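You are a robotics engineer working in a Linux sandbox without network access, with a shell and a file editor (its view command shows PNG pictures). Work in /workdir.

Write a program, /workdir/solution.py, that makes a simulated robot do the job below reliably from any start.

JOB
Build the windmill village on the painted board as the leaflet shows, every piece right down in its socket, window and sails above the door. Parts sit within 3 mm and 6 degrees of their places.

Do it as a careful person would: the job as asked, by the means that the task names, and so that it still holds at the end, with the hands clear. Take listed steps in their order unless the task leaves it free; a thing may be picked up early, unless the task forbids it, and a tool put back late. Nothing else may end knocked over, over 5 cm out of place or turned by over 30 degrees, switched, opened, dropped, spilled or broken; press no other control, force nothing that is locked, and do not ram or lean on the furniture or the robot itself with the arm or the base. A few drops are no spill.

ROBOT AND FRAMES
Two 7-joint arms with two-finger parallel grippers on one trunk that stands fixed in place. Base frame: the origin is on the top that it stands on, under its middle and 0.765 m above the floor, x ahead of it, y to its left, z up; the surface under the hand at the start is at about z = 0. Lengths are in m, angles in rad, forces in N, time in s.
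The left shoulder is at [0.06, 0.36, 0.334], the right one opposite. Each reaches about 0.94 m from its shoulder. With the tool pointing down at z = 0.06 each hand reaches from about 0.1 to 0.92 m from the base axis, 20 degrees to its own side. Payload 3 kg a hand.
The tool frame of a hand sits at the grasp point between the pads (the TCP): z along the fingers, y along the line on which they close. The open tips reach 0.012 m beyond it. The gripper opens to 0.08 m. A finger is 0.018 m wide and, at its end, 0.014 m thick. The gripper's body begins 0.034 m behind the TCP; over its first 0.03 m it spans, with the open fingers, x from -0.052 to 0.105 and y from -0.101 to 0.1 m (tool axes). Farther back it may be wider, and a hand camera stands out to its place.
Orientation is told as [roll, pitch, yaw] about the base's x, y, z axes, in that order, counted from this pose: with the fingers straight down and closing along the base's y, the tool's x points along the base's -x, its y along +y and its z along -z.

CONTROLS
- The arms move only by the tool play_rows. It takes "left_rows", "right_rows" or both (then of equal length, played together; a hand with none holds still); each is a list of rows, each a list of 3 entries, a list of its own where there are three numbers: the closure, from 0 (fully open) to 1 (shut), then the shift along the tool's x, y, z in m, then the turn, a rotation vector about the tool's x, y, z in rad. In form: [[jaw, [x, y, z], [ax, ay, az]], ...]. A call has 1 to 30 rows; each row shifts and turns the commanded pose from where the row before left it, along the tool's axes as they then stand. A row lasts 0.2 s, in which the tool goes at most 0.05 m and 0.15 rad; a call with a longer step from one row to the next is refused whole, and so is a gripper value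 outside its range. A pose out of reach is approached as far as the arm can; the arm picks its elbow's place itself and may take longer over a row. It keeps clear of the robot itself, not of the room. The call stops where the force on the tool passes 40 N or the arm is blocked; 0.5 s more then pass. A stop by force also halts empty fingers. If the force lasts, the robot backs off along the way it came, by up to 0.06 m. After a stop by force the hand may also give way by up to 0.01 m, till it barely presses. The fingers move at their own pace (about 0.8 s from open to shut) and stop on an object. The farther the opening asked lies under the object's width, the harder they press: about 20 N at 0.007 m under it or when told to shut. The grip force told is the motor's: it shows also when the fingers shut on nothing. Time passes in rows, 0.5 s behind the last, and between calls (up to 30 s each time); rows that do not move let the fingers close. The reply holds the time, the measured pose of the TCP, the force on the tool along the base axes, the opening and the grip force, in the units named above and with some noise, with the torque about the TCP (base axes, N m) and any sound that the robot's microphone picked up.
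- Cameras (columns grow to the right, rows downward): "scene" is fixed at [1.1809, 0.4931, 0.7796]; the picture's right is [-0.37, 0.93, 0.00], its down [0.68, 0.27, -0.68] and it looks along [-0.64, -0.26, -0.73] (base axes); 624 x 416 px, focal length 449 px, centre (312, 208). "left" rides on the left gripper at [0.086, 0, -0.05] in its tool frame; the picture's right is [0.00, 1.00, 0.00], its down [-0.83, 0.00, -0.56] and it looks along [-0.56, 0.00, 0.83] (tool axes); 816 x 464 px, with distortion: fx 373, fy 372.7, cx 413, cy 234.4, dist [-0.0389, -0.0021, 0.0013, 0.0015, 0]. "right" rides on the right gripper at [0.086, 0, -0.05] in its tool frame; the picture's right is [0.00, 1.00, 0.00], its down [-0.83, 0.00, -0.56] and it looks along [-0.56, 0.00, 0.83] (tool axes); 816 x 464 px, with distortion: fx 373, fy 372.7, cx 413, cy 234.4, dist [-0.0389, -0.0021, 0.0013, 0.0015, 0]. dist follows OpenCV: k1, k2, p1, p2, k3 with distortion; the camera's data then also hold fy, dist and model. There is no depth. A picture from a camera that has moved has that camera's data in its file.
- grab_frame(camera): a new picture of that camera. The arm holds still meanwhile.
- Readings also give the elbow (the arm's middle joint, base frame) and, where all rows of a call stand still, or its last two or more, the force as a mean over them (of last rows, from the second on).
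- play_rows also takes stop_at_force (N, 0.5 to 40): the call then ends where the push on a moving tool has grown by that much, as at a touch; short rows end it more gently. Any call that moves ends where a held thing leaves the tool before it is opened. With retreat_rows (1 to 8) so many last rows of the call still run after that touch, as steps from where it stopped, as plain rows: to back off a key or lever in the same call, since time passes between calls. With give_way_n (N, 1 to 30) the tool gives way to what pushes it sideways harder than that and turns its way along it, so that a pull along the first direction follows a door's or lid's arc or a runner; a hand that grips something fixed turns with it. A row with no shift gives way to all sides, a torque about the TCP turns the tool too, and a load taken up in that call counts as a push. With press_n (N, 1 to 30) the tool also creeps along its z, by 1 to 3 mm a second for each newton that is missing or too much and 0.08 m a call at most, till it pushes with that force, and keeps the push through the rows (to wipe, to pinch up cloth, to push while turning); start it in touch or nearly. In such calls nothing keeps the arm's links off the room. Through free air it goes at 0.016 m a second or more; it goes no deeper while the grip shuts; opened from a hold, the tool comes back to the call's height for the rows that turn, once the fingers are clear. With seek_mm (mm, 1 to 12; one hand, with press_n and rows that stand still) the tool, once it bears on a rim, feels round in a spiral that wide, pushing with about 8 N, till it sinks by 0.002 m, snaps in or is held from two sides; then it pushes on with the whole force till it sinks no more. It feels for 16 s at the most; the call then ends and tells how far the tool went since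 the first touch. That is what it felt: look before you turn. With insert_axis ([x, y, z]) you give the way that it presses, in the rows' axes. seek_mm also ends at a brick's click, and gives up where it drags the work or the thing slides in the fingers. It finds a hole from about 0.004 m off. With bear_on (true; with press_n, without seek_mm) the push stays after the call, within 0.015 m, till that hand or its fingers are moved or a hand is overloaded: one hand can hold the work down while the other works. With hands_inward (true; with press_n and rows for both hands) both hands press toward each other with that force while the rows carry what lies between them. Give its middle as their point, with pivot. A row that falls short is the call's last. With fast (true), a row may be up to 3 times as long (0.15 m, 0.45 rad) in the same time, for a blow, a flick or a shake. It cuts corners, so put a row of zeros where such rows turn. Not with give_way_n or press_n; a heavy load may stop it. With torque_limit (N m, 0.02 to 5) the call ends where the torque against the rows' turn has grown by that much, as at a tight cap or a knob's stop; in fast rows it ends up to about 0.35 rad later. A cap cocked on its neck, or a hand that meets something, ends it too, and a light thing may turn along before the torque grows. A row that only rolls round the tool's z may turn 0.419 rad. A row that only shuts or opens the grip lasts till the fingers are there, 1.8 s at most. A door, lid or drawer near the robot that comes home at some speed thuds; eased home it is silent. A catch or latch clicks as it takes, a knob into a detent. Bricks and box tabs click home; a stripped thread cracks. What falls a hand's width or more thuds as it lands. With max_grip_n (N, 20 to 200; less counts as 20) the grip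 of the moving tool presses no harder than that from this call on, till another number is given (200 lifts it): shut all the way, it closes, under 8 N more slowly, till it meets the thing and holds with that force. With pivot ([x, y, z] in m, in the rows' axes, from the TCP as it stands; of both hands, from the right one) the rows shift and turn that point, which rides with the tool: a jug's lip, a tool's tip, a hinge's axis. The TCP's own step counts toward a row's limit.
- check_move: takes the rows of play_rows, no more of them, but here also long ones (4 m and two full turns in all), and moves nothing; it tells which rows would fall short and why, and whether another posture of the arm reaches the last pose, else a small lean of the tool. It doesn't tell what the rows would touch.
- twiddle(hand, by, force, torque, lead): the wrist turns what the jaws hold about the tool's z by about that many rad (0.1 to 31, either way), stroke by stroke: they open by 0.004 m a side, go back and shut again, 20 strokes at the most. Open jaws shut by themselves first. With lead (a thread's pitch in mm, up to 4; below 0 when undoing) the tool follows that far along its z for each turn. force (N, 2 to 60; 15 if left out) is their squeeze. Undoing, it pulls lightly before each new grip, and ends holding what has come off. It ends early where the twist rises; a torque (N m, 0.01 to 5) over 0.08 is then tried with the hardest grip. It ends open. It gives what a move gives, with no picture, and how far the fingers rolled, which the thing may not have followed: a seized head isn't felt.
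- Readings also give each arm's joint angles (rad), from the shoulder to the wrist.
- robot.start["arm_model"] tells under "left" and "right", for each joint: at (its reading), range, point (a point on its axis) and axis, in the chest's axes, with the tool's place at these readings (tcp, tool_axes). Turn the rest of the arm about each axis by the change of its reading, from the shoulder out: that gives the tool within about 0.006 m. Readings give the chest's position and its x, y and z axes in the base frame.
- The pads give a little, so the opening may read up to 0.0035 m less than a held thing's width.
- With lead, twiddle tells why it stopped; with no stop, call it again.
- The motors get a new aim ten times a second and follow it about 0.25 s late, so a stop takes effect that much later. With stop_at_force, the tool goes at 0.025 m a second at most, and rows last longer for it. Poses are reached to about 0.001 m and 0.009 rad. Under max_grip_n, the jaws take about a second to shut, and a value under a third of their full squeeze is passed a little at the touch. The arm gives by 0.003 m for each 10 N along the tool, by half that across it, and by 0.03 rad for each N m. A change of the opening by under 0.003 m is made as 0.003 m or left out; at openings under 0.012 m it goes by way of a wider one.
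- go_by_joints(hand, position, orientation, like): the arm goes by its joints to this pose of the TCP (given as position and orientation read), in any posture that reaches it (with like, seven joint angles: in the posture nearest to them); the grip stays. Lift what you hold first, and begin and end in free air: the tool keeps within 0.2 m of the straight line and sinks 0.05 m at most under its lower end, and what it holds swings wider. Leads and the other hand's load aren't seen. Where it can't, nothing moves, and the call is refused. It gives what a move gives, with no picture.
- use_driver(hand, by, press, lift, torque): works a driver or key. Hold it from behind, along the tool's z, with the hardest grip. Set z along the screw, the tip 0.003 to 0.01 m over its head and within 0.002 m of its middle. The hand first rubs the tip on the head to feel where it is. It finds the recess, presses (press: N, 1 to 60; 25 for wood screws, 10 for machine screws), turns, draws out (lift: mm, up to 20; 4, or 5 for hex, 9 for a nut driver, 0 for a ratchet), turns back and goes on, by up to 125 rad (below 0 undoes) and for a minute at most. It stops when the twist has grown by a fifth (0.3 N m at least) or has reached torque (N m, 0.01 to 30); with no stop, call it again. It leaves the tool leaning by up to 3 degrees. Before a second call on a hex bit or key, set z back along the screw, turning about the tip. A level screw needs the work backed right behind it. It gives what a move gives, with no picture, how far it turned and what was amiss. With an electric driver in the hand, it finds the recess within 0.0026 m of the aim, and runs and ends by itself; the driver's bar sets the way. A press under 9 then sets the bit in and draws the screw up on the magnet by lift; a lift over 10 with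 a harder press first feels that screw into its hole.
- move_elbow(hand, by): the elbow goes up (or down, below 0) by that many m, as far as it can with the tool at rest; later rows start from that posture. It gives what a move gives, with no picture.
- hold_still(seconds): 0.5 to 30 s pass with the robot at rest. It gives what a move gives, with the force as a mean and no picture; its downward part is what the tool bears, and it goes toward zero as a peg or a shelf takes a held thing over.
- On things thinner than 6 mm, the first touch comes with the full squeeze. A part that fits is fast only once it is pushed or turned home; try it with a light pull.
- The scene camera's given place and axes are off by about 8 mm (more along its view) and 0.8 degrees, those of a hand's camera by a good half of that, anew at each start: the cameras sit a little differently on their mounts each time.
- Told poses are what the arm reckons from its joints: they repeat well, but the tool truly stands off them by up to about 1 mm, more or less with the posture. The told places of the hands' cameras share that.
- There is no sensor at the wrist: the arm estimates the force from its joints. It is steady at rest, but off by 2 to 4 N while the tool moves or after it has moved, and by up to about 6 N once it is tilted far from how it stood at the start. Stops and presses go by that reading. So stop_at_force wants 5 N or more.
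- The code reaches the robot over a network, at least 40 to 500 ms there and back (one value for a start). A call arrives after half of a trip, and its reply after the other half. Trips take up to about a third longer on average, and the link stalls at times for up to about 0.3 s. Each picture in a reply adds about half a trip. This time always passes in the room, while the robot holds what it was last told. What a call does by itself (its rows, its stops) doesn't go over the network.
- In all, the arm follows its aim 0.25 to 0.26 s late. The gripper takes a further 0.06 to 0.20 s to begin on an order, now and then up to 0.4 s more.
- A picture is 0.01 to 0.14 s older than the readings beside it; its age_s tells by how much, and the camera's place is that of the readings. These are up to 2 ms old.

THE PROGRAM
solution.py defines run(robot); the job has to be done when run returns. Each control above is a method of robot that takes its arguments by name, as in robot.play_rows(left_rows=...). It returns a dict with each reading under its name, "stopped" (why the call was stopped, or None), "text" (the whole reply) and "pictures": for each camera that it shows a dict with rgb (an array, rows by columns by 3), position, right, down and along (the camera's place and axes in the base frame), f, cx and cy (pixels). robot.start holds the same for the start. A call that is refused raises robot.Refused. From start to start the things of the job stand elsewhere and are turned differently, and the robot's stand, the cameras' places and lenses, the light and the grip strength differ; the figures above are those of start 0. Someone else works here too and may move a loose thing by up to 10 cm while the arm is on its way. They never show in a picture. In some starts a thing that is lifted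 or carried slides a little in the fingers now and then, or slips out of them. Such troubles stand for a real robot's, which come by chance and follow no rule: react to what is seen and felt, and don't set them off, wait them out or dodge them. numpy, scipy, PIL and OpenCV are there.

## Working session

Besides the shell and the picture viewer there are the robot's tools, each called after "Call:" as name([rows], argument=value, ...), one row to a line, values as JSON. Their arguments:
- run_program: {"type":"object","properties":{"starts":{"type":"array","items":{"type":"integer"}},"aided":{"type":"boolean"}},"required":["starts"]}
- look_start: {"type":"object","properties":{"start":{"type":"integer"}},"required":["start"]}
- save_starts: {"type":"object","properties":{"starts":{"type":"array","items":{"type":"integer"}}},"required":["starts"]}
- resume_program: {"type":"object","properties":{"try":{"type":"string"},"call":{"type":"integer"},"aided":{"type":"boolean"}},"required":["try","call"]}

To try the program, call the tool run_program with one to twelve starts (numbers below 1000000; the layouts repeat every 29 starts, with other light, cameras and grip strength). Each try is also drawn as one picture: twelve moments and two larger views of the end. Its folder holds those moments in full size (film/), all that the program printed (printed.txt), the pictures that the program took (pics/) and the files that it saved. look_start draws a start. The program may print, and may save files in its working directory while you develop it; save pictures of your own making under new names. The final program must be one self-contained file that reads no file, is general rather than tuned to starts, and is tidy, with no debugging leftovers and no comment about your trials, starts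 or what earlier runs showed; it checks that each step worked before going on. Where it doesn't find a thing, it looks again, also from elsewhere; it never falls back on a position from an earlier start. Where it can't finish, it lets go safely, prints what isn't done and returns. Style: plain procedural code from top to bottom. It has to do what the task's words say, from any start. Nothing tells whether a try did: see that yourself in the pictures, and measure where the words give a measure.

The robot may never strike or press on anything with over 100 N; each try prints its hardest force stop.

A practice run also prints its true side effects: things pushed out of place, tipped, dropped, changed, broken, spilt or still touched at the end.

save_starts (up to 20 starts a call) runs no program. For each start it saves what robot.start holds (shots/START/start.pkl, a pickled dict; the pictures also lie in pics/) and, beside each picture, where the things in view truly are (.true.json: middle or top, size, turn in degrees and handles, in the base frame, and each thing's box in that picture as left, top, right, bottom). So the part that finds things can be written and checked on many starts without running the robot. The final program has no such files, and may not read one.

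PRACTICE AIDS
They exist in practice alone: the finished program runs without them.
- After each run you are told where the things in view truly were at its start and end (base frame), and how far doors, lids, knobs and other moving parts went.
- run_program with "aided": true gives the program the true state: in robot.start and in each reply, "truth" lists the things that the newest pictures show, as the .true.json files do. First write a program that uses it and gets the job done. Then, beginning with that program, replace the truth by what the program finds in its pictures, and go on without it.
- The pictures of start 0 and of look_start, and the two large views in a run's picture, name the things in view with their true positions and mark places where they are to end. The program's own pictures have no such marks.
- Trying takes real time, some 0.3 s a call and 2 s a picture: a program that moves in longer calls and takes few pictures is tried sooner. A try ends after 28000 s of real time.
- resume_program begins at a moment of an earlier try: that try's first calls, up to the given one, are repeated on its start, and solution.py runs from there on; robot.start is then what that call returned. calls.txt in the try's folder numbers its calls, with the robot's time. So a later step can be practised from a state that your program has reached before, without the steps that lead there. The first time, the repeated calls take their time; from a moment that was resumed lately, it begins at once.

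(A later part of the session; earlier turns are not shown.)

Call:
run_program(starts=[17,7])

```text
start 17: the program ran to its end; ended at 205 s after 147 calls; force stops 0; side effects: none; picture: runs/008_start17/film.png
truly, at the start (base frame, m): painted village board middle [0.554, 0.181, 0.01], turned -180.0 degrees; mill tower foot middle [0.752, 0.396, 0.038], turned 153.0 degrees; mill tower top middle [0.854, 0.43, 0.033], turned 158.0 degrees; well roof middle [0.656, 0.405, 0.036], turned 91.0 degrees; mill roof middle [0.755, 0.269, 0.034], turned -120.0 degrees; sail cross middle [0.35, 0.332, 0.03], turned -178.0 degrees; tall cypress middle [0.366, 0.213, 0.07], turned -175.0 degrees; stone well middle [0.841, 0.324, 0.024], turned 137.0 degrees; stone bridge middle [0.219, 0.346, 0.023], turned -164.0 degrees; little olive tree middle [0.245, 0.208, 0.041], turned 106.0 degrees; clay donkey middle [0.418, 0.403, 0.019], turned 46.0 degrees; short cypress middle [0.844, 0.264, 0.02], turned 40.0 degrees; windmill leaflet middle [0.515, -0.065, 0.133], turned 177.0 degrees; village piece tray middle [0.314, 0.328, 0.014], turned 174.0 degrees; flower bunch middle [0.926, -0.019, 0.254], turned 90.0 degrees
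truly, at the end (base frame, m): painted village board middle [0.554, 0.181, 0.01], turned -180.0 degrees; mill tower foot middle [0.752, 0.396, 0.038], turned 153.0 degrees; mill tower top middle [0.854, 0.43, 0.033], turned 158.0 degrees; well roof middle [0.656, 0.405, 0.036], turned 91.0 degrees; mill roof middle [0.755, 0.269, 0.034], turned -120.0 degrees; sail cross middle [0.35, 0.332, 0.03], turned -178.0 degrees; tall cypress middle [0.366, 0.213, 0.07], turned -175.0 degrees; stone well middle [0.841, 0.324, 0.024], turned 137.0 degrees; stone bridge middle [0.219, 0.346, 0.023], turned -164.0 degrees; little olive tree middle [0.245, 0.208, 0.041], turned 106.0 degrees; clay donkey middle [0.418, 0.403, 0.019], turned 46.0 degrees; short cypress middle [0.844, 0.264, 0.02], turned 40.0 degrees; village piece tray middle [0.314, 0.328, 0.014], turned 174.0 degrees; windmill leaflet middle [0.515, -0.065, 0.133], turned 177.0 degrees
True 42107 43
l True 5 89; l True 5 105; l True 5 120; l True 5 136; l True 5 153; l True 5 170; {'left': array([-2.11,  3.53,  4.57, -1.15,  3.66,  0.47])} [552.23 179.61  19.43] {'left': array([1.09, 1.22, 1.31], dtype=float32)}

start 7: the program ran to its end; ended at 188 s after 108 calls; force stops 0; side effects: none; picture: runs/008_start7/film.png
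truly, at the start (base frame, m): painted village board middle [0.592, -0.151, 0.01], turned 92.0 degrees; mill tower foot middle [0.706, -0.347, 0.038], turned 2.0 degrees; mill tower top middle [0.811, -0.417, 0.033], turned 106.0 degrees; well roof middle [0.668, -0.416, 0.039], turned 90.0 degrees; mill roof middle [0.862, -0.218, 0.026], turned -156.0 degrees; sail cross middle [0.718, 0.257, 0.022], turned 90.0 degrees; tall cypress middle [0.61, 0.05, 0.071], turned 90.0 degrees; stone well middle [0.707, -0.431, 0.024], turned -137.0 degrees; stone bridge middle [0.866, 0.166, 0.02], turned 151.0 degrees; little olive tree middle [0.533, 0.118, 0.034], turned 52.0 degrees; clay donkey middle [0.657, 0.143, 0.037], turned 140.0 degrees; short cypress middle [0.773, -0.265, 0.012], turned 67.0 degrees; flower bunch middle [0.381, -0.526, 0.254], turned 0.0 degrees; windmill leaflet middle [0.351, -0.137, 0.133], turned 87.0 degrees; flower jug middle [0.399, -0.546, 0.101], turned -50.0 degrees; village piece tray middle [0.72, 0.12, 0.014], turned 90.0 degrees
truly, at the end (base frame, m): painted village board middle [0.592, -0.151, 0.01], turned 92.0 degrees; mill tower foot middle [0.706, -0.347, 0.038], turned 2.0 degrees; mill tower top middle [0.811, -0.417, 0.033], turned 106.0 degrees; well roof middle [0.668, -0.416, 0.039], turned 90.0 degrees; mill roof middle [0.862, -0.218, 0.026], turned -156.0 degrees; sail cross middle [0.718, 0.257, 0.022], turned 90.0 degrees; tall cypress middle [0.61, 0.05, 0.071], turned 90.0 degrees; stone well middle [0.707, -0.431, 0.024], turned -137.0 degrees; stone bridge middle [0.866, 0.166, 0.02], turned 151.0 degrees; little olive tree middle [0.533, 0.118, 0.034], turned 52.0 degrees; clay donkey middle [0.657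, 0.143, 0.037], turned 140.0 degrees; short cypress middle [0.773, -0.265, 0.012], turned 67.0 degrees; village piece tray middle [0.707, -0.422, 0.012], turned 89.0 degrees; windmill leaflet middle [0.351, -0.137, 0.133], turned 87.0 degrees; flower bunch middle [0.381, -0.526, 0.254], turned 0.0 degrees; village piece tray middle [0.72, 0.12, 0.014], turned 90.0 degrees
True 37850 40
l False None 126; l False None 212; r True 5 270; r True 5 288; r True 5 308; r True 5 325; {'right': array([ 1.26,  2.87, -0.73, -0.94, -7.88,  5.95])} [ 591.53 -150.51   18.75] {'right': array([1.03, 1.15, 1.15], dtype=float32)}
```

```bash
cd /workdir; ls runs; df -h . | tail -1
```

```text
002_start1
004_start0
005_start0
006_start6
007_start9
008_start17
008_start7
/dev/vda        252G  1.8G   80G   3% /
```

```bash
cd /workdir && ls -la . src dev runs && wc -l src/*.py
```

```text
.:
total 100
drwxr-xr-x  9 agent agent  4096 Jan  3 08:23 .
drwxr-xr-x 22 root  root   4096 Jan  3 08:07 ..
drwxr-xr-x  2 agent agent  4096 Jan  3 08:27 dev
drwxr-xr-x  2 agent agent  4096 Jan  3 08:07 pics
drwxr-xr-x  9 agent agent  4096 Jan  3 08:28 runs
drwxr-xr-x 34 agent agent  4096 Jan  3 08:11 shots
-rw-r--r--  1 agent agent 55272 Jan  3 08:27 solution.py
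drwxr-xr-x  2 agent agent  4096 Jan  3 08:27 src
drwxr-xr-x  3 agent agent  4096 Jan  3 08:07 start0
-rw-r--r--  1 agent agent   672 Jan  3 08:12 tab.py
drwxr-xr-x  2 agent agent  4096 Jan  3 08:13 v

dev:
total 68
drwxr-xr-x 2 agent agent 4096 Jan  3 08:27 .
drwxr-xr-x 9 agent agent 4096 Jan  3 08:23 ..
-rw-r--r-- 1 agent agent 1800 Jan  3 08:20 cal1.py
-rw-r--r-- 1 agent agent 1090 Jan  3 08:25 dbg.py
-rw-r--r-- 1 agent agent  969 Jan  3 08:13 e1.py
-rw-r--r-- 1 agent agent 2685 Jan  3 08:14 e2.py
-rw-r--r-- 1 agent agent 2459 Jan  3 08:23 e3.py
-rw-r--r-- 1 agent agent 1311 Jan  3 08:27 e4.py
-rw-r--r-- 1 agent agent 2211 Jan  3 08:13 explib.py
-rw-r--r-- 1 agent agent 1474 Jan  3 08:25 f1.py
-rw-r--r-- 1 agent agent  417 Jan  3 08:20 m1.py
-rw-r--r-- 1 agent agent 1108 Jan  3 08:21 m2.py
-rw-r--r-- 1 agent agent 1580 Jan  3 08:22 m3.py
-rw-r--r-- 1 agent agent 2757 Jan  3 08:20 off.py
-rw-r--r-- 1 agent agent 1149 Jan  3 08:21 st1.py
-rw-r--r-- 1 agent agent  491 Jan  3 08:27 t1.py
-rw-r--r-- 1 agent agent  800 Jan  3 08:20 x6.npy

runs:
total 36
drwxr-xr-x 9 agent agent 4096 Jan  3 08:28 .
drwxr-xr-x 9 agent agent 4096 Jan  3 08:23 ..
drwxr-xr-x 3 agent agent 4096 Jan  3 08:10 002_start1
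drwxr-xr-x 4 agent agent 4096 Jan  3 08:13 004_start0
drwxr-xr-x 4 agent agent 4096 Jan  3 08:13 005_start0
drwxr-xr-x 4 agent agent 4096 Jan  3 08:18 006_start6
drwxr-xr-x 4 agent agent 4096 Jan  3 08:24 007_start9
drwxr-xr-x 4 agent agent 4096 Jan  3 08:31 008_start17
drwxr-xr-x 4 agent agent 4096 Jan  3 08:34 008_start7

src:
total 84
drwxr-xr-x 2 agent agent 4096 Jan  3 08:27 .
drwxr-xr-x 9 agent agent 4096 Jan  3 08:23 ..
-rw-r--r-- 1 agent agent 1979 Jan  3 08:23 a_geom.py
-rw-r--r-- 1 agent agent 4198 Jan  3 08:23 b_kin.py
-rw-r--r-- 1 agent agent 8621 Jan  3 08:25 c_models.py
-rw-r--r-- 1 agent agent 8629 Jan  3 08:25 d_fit.py
-rw-r--r-- 1 agent agent 8525 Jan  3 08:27 e_room.py
-rw-r--r-- 1 agent agent 7129 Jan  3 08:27 f_move.py
-rw-r--r-- 1 agent agent 9384 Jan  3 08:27 g_board.py
-rw-r--r-- 1 agent agent 5496 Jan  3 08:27 h_stereo.py
   75 src/a_geom.py
   79 src/b_kin.py
  174 src/c_models.py
  165 src/d_fit.py
  163 src/e_room.py
  155 src/f_move.py
  189 src/g_board.py
  104 src/h_stereo.py
 1104 total
```

```bash
cd /workdir && cat src/a_geom.py src/b_kin.py src/c_models.py
```

```text
"""Builds the windmill village: finds the pieces with the hand cameras and sets them in the leaflet's order."""
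import itertools

import cv2
import numpy as np
from scipy.ndimage import distance_transform_edt
from scipy.optimize import least_squares
from scipy.spatial import ConvexHull, cKDTree
from scipy.spatial.transform import Rotation

MM = 0.001
DEG = np.pi / 180
HANDS = ("left", "right")
X, Y, Z = np.eye(3)
inv = np.linalg.inv
norm = np.linalg.norm


# ---------------------------------------------------------------- poses (4 x 4 matrices)

def pose(axes=np.eye(3), place=(0, 0, 0)):
    T = np.eye(4)
    T[:3, :3] = axes
    T[:3, 3] = place
    return T


def shift(by):
    return pose(place=by)


def turn(vector):
    return pose(cv2.Rodrigues(np.array(vector, float))[0])


def motion(six):
    """The pose made of a shift and a rotation vector."""
    return shift(six[:3]) @ turn(six[3:6])


def turn_of(T):
    return Rotation.from_matrix(T[:3, :3]).as_rotvec()


def carry(T, points):
    """Points moved by one pose or by a stack of poses."""
    moved = np.asarray(points) @ np.swapaxes(T[..., :3, :3], -1, -2)
    return moved + (T[:3, 3] if T.ndim == 2 else T[..., None, :3, 3])


def unit(v):
    return v / (norm(v, axis=-1, keepdims=True) + 1e-12)


def turns(axis, angles):
    """Rotation matrices about the coordinate axis with that number."""
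    i, j = (axis + 1) % 3, (axis + 2) % 3
    R = np.zeros(np.shape(angles) + (3, 3))
    R[..., axis, axis] = 1
    R[..., i, i] = R[..., j, j] = np.cos(angles)
    R[..., j, i] = np.sin(angles)
    R[..., i, j] = -R[..., j, i]
    return R


def thin_out(points, cell):
    """Indices that keep one point in each cube of that size."""
    keys = np.floor(points / cell + 0.37).astype(np.int64) @ np.array([1 << 40, 1 << 20, 1])
    return np.unique(keys, return_index=True)[1]


def at_most(indices, count):
    return indices[np.linspace(0, len(indices) - 1, min(count, len(indices))).astype(int)]


# ---------------------------------------------------------------- the arms' kinematics and bulk

FINGERS_DOWN = np.diag([-1.0, 1.0, -1.0])
SHOULDER = {"left": np.array([0.06, 0.36, 0.334]), "right": np.array([0.06, -0.36, 0.334])}
JOINT_SIGN = {"left": np.array([-1, 1, -1, 1, -1, 1, -1]), "right": np.ones(7)}
JOINT_LOW = np.array([-2.862, -1.727, -2.862, 0.105, -2.862, -0.575, -3.647])
JOINT_HIGH = np.array([2.862, 1.727, 2.862, 3.036, 2.862, 3.124, 2.076])
UPPER_ARM = np.array([0.0825, 0, 0.316])
FOREARM = np.array([-0.0825, 0, 0.384])
WRIST = np.array([-0.088, 0, 0.207])
OPEN = 0.08

# Balls that cover an arm: the joint they ride behind, their place in its frame, their radius.
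ARM_BALLS = np.array([
    (1, 0, 0.065, 0, 0.068), (1, 0, -0.065, 0, 0.068), (0, 0, -0.04, -0.07, 0.065),
    (1, 0, 0.035, 0.08, 0.065), (1, 0, 0, 0.16, 0.062), (2, 0.02, 0.02, 0.25, 0.065),
    (3, 0, 0.05, 0, 0.064), (3, 0, -0.05, 0, 0.064), (3, -0.06, -0.02, 0.06, 0.065),
    (3, -0.0825, 0, 0.14, 0.06), (4, 0, 0.04, -0.17, 0.055), (4, 0, 0.075, -0.09, 0.05),
    (4, 0, 0.07, 0, 0.06), (5, 0, 0, 0, 0.056), (5, -0.088, 0, -0.015, 0.052),
    (5, -0.088, 0, 0.035, 0.047), (5, -0.088, 0, 0.065, 0.047)])


def link_frames(hand, joints):
    """The frames behind the seven joints, the last one at the TCP, for one posture or a stack."""
    q = np.asarray(joints) * JOINT_SIGN[hand]
    frames = np.zeros(q.shape + (4, 4))
    R, p = np.eye(3), SHOULDER[hand]
    for k, axis in enumerate((2, 1, 2, 1, 2, 1, 2)):
        p = p + R @ {3: UPPER_ARM, 4: FOREARM, 6: WRIST}.get(k, np.zeros(3))
        R = R @ turns(axis, q[..., k])
        frames[..., k, :3, :3], frames[..., k, :3, 3], frames[..., k, 3, 3] = R, p, 1
    return frames


def tool_at(hand, joints):
    return link_frames(hand, joints)[..., 6, :, :]


def arm_balls(frames):
    riding = frames[..., ARM_BALLS[:, 0].astype(int), :, :]
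    return np.einsum("...kij,kj->...ki", riding[..., :3, :3], ARM_BALLS[:, 1:4]) + riding[..., :3, 3]


def postures(hand, tools, samples=100):
    """All postures for a stack of tool poses, the last joint sampled: (index of the pose, joints)."""
    rolls = np.linspace(JOINT_LOW[6] + 0.1, JOINT_HIGH[6] - 0.1, samples) * JOINT_SIGN[hand][6]
    index, q7, branch = (g.ravel() for g in np.meshgrid(np.arange(len(tools)), rolls, (1, -1), indexing="ij"))
    R = tools[index, :3, :3] @ turns(2, -q7)
    wrist = tools[index, :3, 3] - SHOULDER[hand] - R @ WRIST
    a, b = norm(UPPER_ARM), norm(FOREARM)
    bend = ((wrist ** 2).sum(1) - a * a - b * b) / (2 * a * b)
    q4 = np.arcsin(UPPER_ARM[0] / a) - np.arcsin(FOREARM[0] / b) + np.arccos(np.clip(bend, -1, 1))
    in_forearm = turns(1, -q4) @ UPPER_ARM + FOREARM
    in_wrist = np.einsum("nij,ni->nj", R, wrist)
    ratio = in_forearm[:, 2] / np.hypot(in_wrist[:, 0], in_wrist[:, 2])
    ok = (abs(bend) < 0.985) & (abs(ratio) < 1)
    index, q7, branch, R, q4, in_forearm, in_wrist, ratio = (
        v[ok] for v in (index, q7, branch, R, q4, in_forearm, in_wrist, ratio))
    q6 = branch * np.arccos(ratio) - np.arctan2(in_wrist[:, 0], in_wrist[:, 2])
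    between = np.einsum("nij,nj->ni", turns(1, q6), in_wrist)
    q5 = np.arctan2(0, in_forearm[:, 0]) - np.arctan2(between[:, 1], between[:, 0])
    R = R @ turns(1, -q6) @ turns(2, -q5) @ turns(1, -q4)
    q1, q3 = np.arctan2(R[:, 1, 2], R[:, 0, 2]), np.arctan2(R[:, 2, 1], -R[:, 2, 0])
    q2 = np.arccos(np.clip(R[:, 2, 2], -1, 1))
    q = np.vstack([np.c_[q1, q2, q3, q4, q5, q6, q7], np.c_[q1 + np.pi, -q2, q3 + np.pi, q4, q5, q6, q7]])
    q[:, :6] = (q[:, :6] + np.pi) % (2 * np.pi) - np.pi
    q *= JOINT_SIGN[hand]
    ok = ((q > JOINT_LOW + 0.04) & (q < JOINT_HIGH - 0.04)).all(1)
    return np.tile(index, 2)[ok], q[ok]


def strain(joints):
    """How awkward postures are: near a joint's end, stretched out, or with the elbow swung aside."""
    room = np.minimum(joints - JOINT_LOW, JOINT_HIGH - joints)
    return (2 * (np.clip(1 - room / 0.35, 0, 1) ** 2).sum(-1) + 4 * np.clip(1.1 - joints[..., 3], 0, 1) ** 2
            + 0.25 * joints[..., 2] ** 2 + 0.1 * joints[..., 4] ** 2 + 0.1 * joints[..., 0] ** 2
            + (np.sin(joints[..., 1]) * np.sin(joints[..., 2])) ** 2)


# ---------------------------------------------------------------- the kit, as convex solids (sizes in mm)

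COLOURS = {"stone": (185, 172, 145), "sand": (185, 165, 120), "blue": (70, 105, 185), "tile": (185, 85, 65),
           "wood": (100, 68, 52), "bark": (70, 50, 40), "cypress": (52, 90, 54), "olive": (115, 140, 88),
           "grey": (105, 100, 100), "white": (215, 212, 205), "lawn": (72, 95, 45), "water": (40, 50, 62)}


def solid(points, colour="grey"):
    """The convex hull of points: its planes, its edges with their two faces, and its triangles."""
    points = np.array(points, float) * MM
    hull = ConvexHull(points)
    normals = hull.equations[:, :3]
    edges = [(*points[np.delete(hull.simplices[i], k)], normals[i], normals[j])
             for i, row in enumerate(hull.neighbors) for k, j in enumerate(row)
             if i < j and normals[i] @ normals[j] < 0.99999]
    planes = hull.equations[np.unique(hull.equations.round(5), axis=0, return_index=True)[1]]
    return {"planes": planes.astype(np.float32), "edges": np.array(edges), "triangles": points[hull.simplices],
            "normals": normals, "corners": points[hull.vertices], "colour": COLOURS[colour]}


def box(xs, ys, zs):
    return np.array(list(itertools.product(xs, ys, zs)), float)


def lathe(profile, sides=24, span=None):
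    """Points of a (radius, height) profile turned about z."""
    angles = (np.arange(sides) if span is None else np.array(span)) * 2 * np.pi / sides
    return np.array([(r * np.cos(a), r * np.sin(a), z) for r, z in profile for a in angles])


def ring(profile, colour):
    return [solid(lathe(profile, 24, (k, k + 1)), colour) for k in range(24)]


def egg(middle, radii, pitch=0):
    ball = lathe([(np.sin(a), np.cos(a)) for a in np.linspace(0.2, np.pi - 0.2, 6)], 10)
    return (ball * radii * 1.03) @ turns(1, pitch * DEG).T + middle


def slab(outline, ys):
    """Points of an (x, z) outline drawn out along y."""
    return [(x, y, z) for x, z in outline for y in ys]


def arched(half, foot, top, ys):
    arc = [(half * np.cos(a), top - half + half * np.sin(a)) for a in np.linspace(0, np.pi, 7)]
    return slab(arc + [(-half, foot), (half, foot)], ys)


AXLE_MOUTH = shift((0, -33.5 * MM, 29 * MM)) @ turn(X * 80 * DEG)


def tower_foot():
    return [solid(lathe([(28, 0), (29, 1), (29, 10), (27.3, 52)]), "stone"),
            *ring([(20.5, 52), (27.3, 52), (27, 60), (22.2, 60), (20.5, 58.4)], "stone"),
            solid(box((-9, 9), (-39, -26), (0, 13)), "stone"),
            solid(arched(8.6, 13, 44, (-29.8, -25)), "white"), solid(arched(7, 13, 42.4, (-30.2, -25)), "blue")]


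def tower_top():
    return [solid(lathe([(19, 0), (20, 1), (20, 8)]), "stone"), solid(lathe([(27, 8), (25.3, 42)]), "stone"),
            *ring([(18.5, 42), (25.3, 42), (25, 50), (20.2, 50), (18.5, 48.4)], "stone"),
            solid(arched(6.6, 18, 37, (-27.2, -23)), "white"), solid(arched(5, 19.6, 35.4, (-27.6, -23)), "blue")]


def mill_roof():
    block = carry(AXLE_MOUTH, box((-8.5, 8.5), (-8.5, 8.5), (-26, 0)) * MM) / MM
    hole = carry(AXLE_MOUTH, lathe([(3.5, -1), (3.5, 0.15)], 12) * MM) / MM
    return [solid(lathe([(17, 0), (18, 1), (18, 8)]), "bark"),
            solid(lathe([(28.5, 8), (28.5, 18), (3.5, 49.5), (1.5, 52)]), "tile"),
            solid(block, "wood"), solid(hole, "bark")]


def cypress(height):
    shape = [(5, 0), (9.5, 0.06), (12, 0.15), (12.9, 0.3), (12.2, 0.48), (10.4, 0.66), (7.6, 0.83), (4.4, 0.95), (1.2, 1)]
    return [solid(lathe([(3, 0), (3.8, 1), (3.8, 18)], 12), "bark"),
            solid(lathe([(r, 16 + share * (height - 16)) for r, share in shape], 16), "cypress")]


def olive_tree():
    crown = [(24.5 * np.sin(a), 51 + 16 * np.cos(a)) for a in np.linspace(0.15, np.pi - 0.15, 10)]
    return [solid(lathe([(3, 0), (3.8, 1), (3.8, 20)], 12), "bark"), solid(lathe([(3.8, 20), (5.5, 37)], 12), "bark"),
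            solid(lathe(crown, 20), "olive")]


def sail_cross():
    solids = [solid(lathe([(2.2, 0), (3, 1), (3, 21)], 12), "bark"),
              solid(lathe([(7, 20), (8, 21), (8, 43), (7, 44)], 16), "wood")]
    bars = [box((6, 73), (-2, 2), (29, 33)), box((20, 73), (18.4, 20), (30, 32))]
    bars += [box((x - 0.6, x + 0.6), (2, 18.4), (30.2, 31.8)) for x in np.linspace(20.6, 72.4, 7)]
    return solids + [solid(bar @ turns(2, a * DEG).T, "wood") for a in (45, 135, 225, 315) for bar in bars]


def stone_well():
    return [solid(lathe([(15, 0), (16, 1), (16, 22)]), "stone"), solid(lathe([(11, 21), (11, 22.2)]), "water"),
            *ring([(11, 22), (16, 22), (16, 29), (11, 29)], "stone"),
            *ring([(11, 29), (17, 29), (17, 32), (11, 32)], "stone")]


def well_roof():
    solids = [solid([(x, y, z) for x in (-29, 29) for y, z in ((-15, 55), (15, 55), (15, 61), (0, 69), (-15, 61))], "wood"),
              solid(lathe([(2.5, -22), (2.5, 22)], 10)[:, ::-1] + (0, 0, 45), "bark")]
    for side in (-1, 1):
        leg = np.vstack([box((-3, 3), (-3, 3), (1, 55)), box((-2.2, 2.2), (-2.2, 2.2), (0,))])
        tiles = [(x, side * y, z) for x in (-29, 29) for y, z in ((0, 69), (0, 71.3), (16, 63), (15, 61))]
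        solids += [solid(leg + (25 * side, 0, 0), "wood"), solid(tiles, "tile")]
    return solids


def stone_bridge():
    xs = (-30, -18, -16, -12, -6, 0, 6, 12, 16, 18, 30)
    under = {x: 9 + 11 * np.sqrt(max(0, 1 - (x / 18) ** 2)) for x in xs}
    deck = {x: 27 - 9 * (x / 30) ** 2 for x in xs}
    solids = []
    for ends in zip(xs, xs[1:]):
        pier = max(map(abs, ends)) == 30
        solids.append(solid(slab([(x, z) for x in ends for z in (0 if pier else under[x], deck[x])], (-12, 12)), "sand"))
        solids += [solid(slab([(x, deck[x] + rise) for x in ends for rise in (0, 4)], ys), "sand")
                   for ys in ((-12, -9), (9, 12))]
    return solids


def clay_donkey():
    plinth = [(x, side * y, z) for x, y in ((-23, 10), (12, 10), (23, 4)) for side in (-1, 1) for z in (0, 12)]
    solids = [solid(plinth, "lawn"), solid(egg((-4, 0, 35), (15.5, 7, 7.5)), "grey"),
              solid(egg((12.5, 0, 42), (8.5, 4, 4.5), -50), "grey"), solid(egg((21, 0, 45.5), (8, 3.8, 4), 25), "grey"),
              solid(egg((26, 0, 42.5), (3, 3, 3)), "white")]
    for side in (-1, 1):
        solids += [solid(egg((-4, 7.5 * side, 38), (7.5, 4, 8)), "white"),
                   solid(egg((15.3, 2.8 * side, 53), (2, 1.3, 5.3), -12), "grey")]
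        solids += [solid(lathe([(1.8, 12), (1.8, 32)], 10) + (x, 3.6 * side, 0), "grey") for x in (-13.5, 6.5)]
    return solids


def outside_of(shape, points):
    """For each point and each solid of a shape, how far the point lies beyond the solid's planes."""
    planes = shape["planes"]
    return np.maximum.reduceat(points.astype(np.float32) @ planes[:, :3].T + planes[:, 3], shape["first"], axis=1)


def joined(solids):
    return {"planes": np.vstack([s["planes"] for s in solids]),
            "first": np.cumsum([0] + [len(s["planes"]) for s in solids[:-1]]),
            "corners": np.vstack([s["corners"] for s in solids])}


def skin_points(body, spacing):
    """Points spread over a solid, each with its normal."""
    a, b, c = body["triangles"].transpose(1, 0, 2)
    face = np.repeat(np.arange(len(a)), np.ceil(2 * norm(np.cross(b - a, c - a), axis=1) / spacing ** 2).astype(int))
    u, v = np.sort(np.random.default_rng(0).random((2, len(face), 1)), axis=0)
    points = u * a[face] + (v - u) * b[face] + (1 - v) * c[face]
    return np.c_[points, body["normals"][face]][thin_out(points, spacing)]


def shape_of(solids):
    """A piece's solids together with samples of their outer skin and of their outer edges."""
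    shape = joined(solids)
    skin, rims = [], []
    for k, body in enumerate(solids):
        rim = np.array([np.r_[a + (b - a) * (i + 0.5) / count, unit(b - a), left, right]
                        for a, b, left, right in body["edges"]
                        for count in [round(norm(b - a) / (1.8 * MM))] for i in range(count)])
        for samples, kept in ((skin_points(body, 1.2 * MM), skin), (rim, rims)):
            free = np.delete(outside_of(shape, samples[:, :3]), k, axis=1).min(1) > 0.05 * MM
            kept.append(np.c_[samples[free], np.tile(body["colour"], (free.sum(), 1))])
    shape["points"], shape["normals"], shape["colours"] = np.hsplit(np.random.default_rng(0).permutation(np.vstack(skin)), 3)
    shape["rims"] = np.vstack(rims).reshape(-1, 5, 3)
    shape["tree"] = cKDTree(shape["points"])
    shape["middle"] = (shape["corners"].min(0) + shape["corners"].max(0)) / 2
    shape["radius"] = norm(shape["corners"] - shape["middle"], axis=1).max()
    return shape
```

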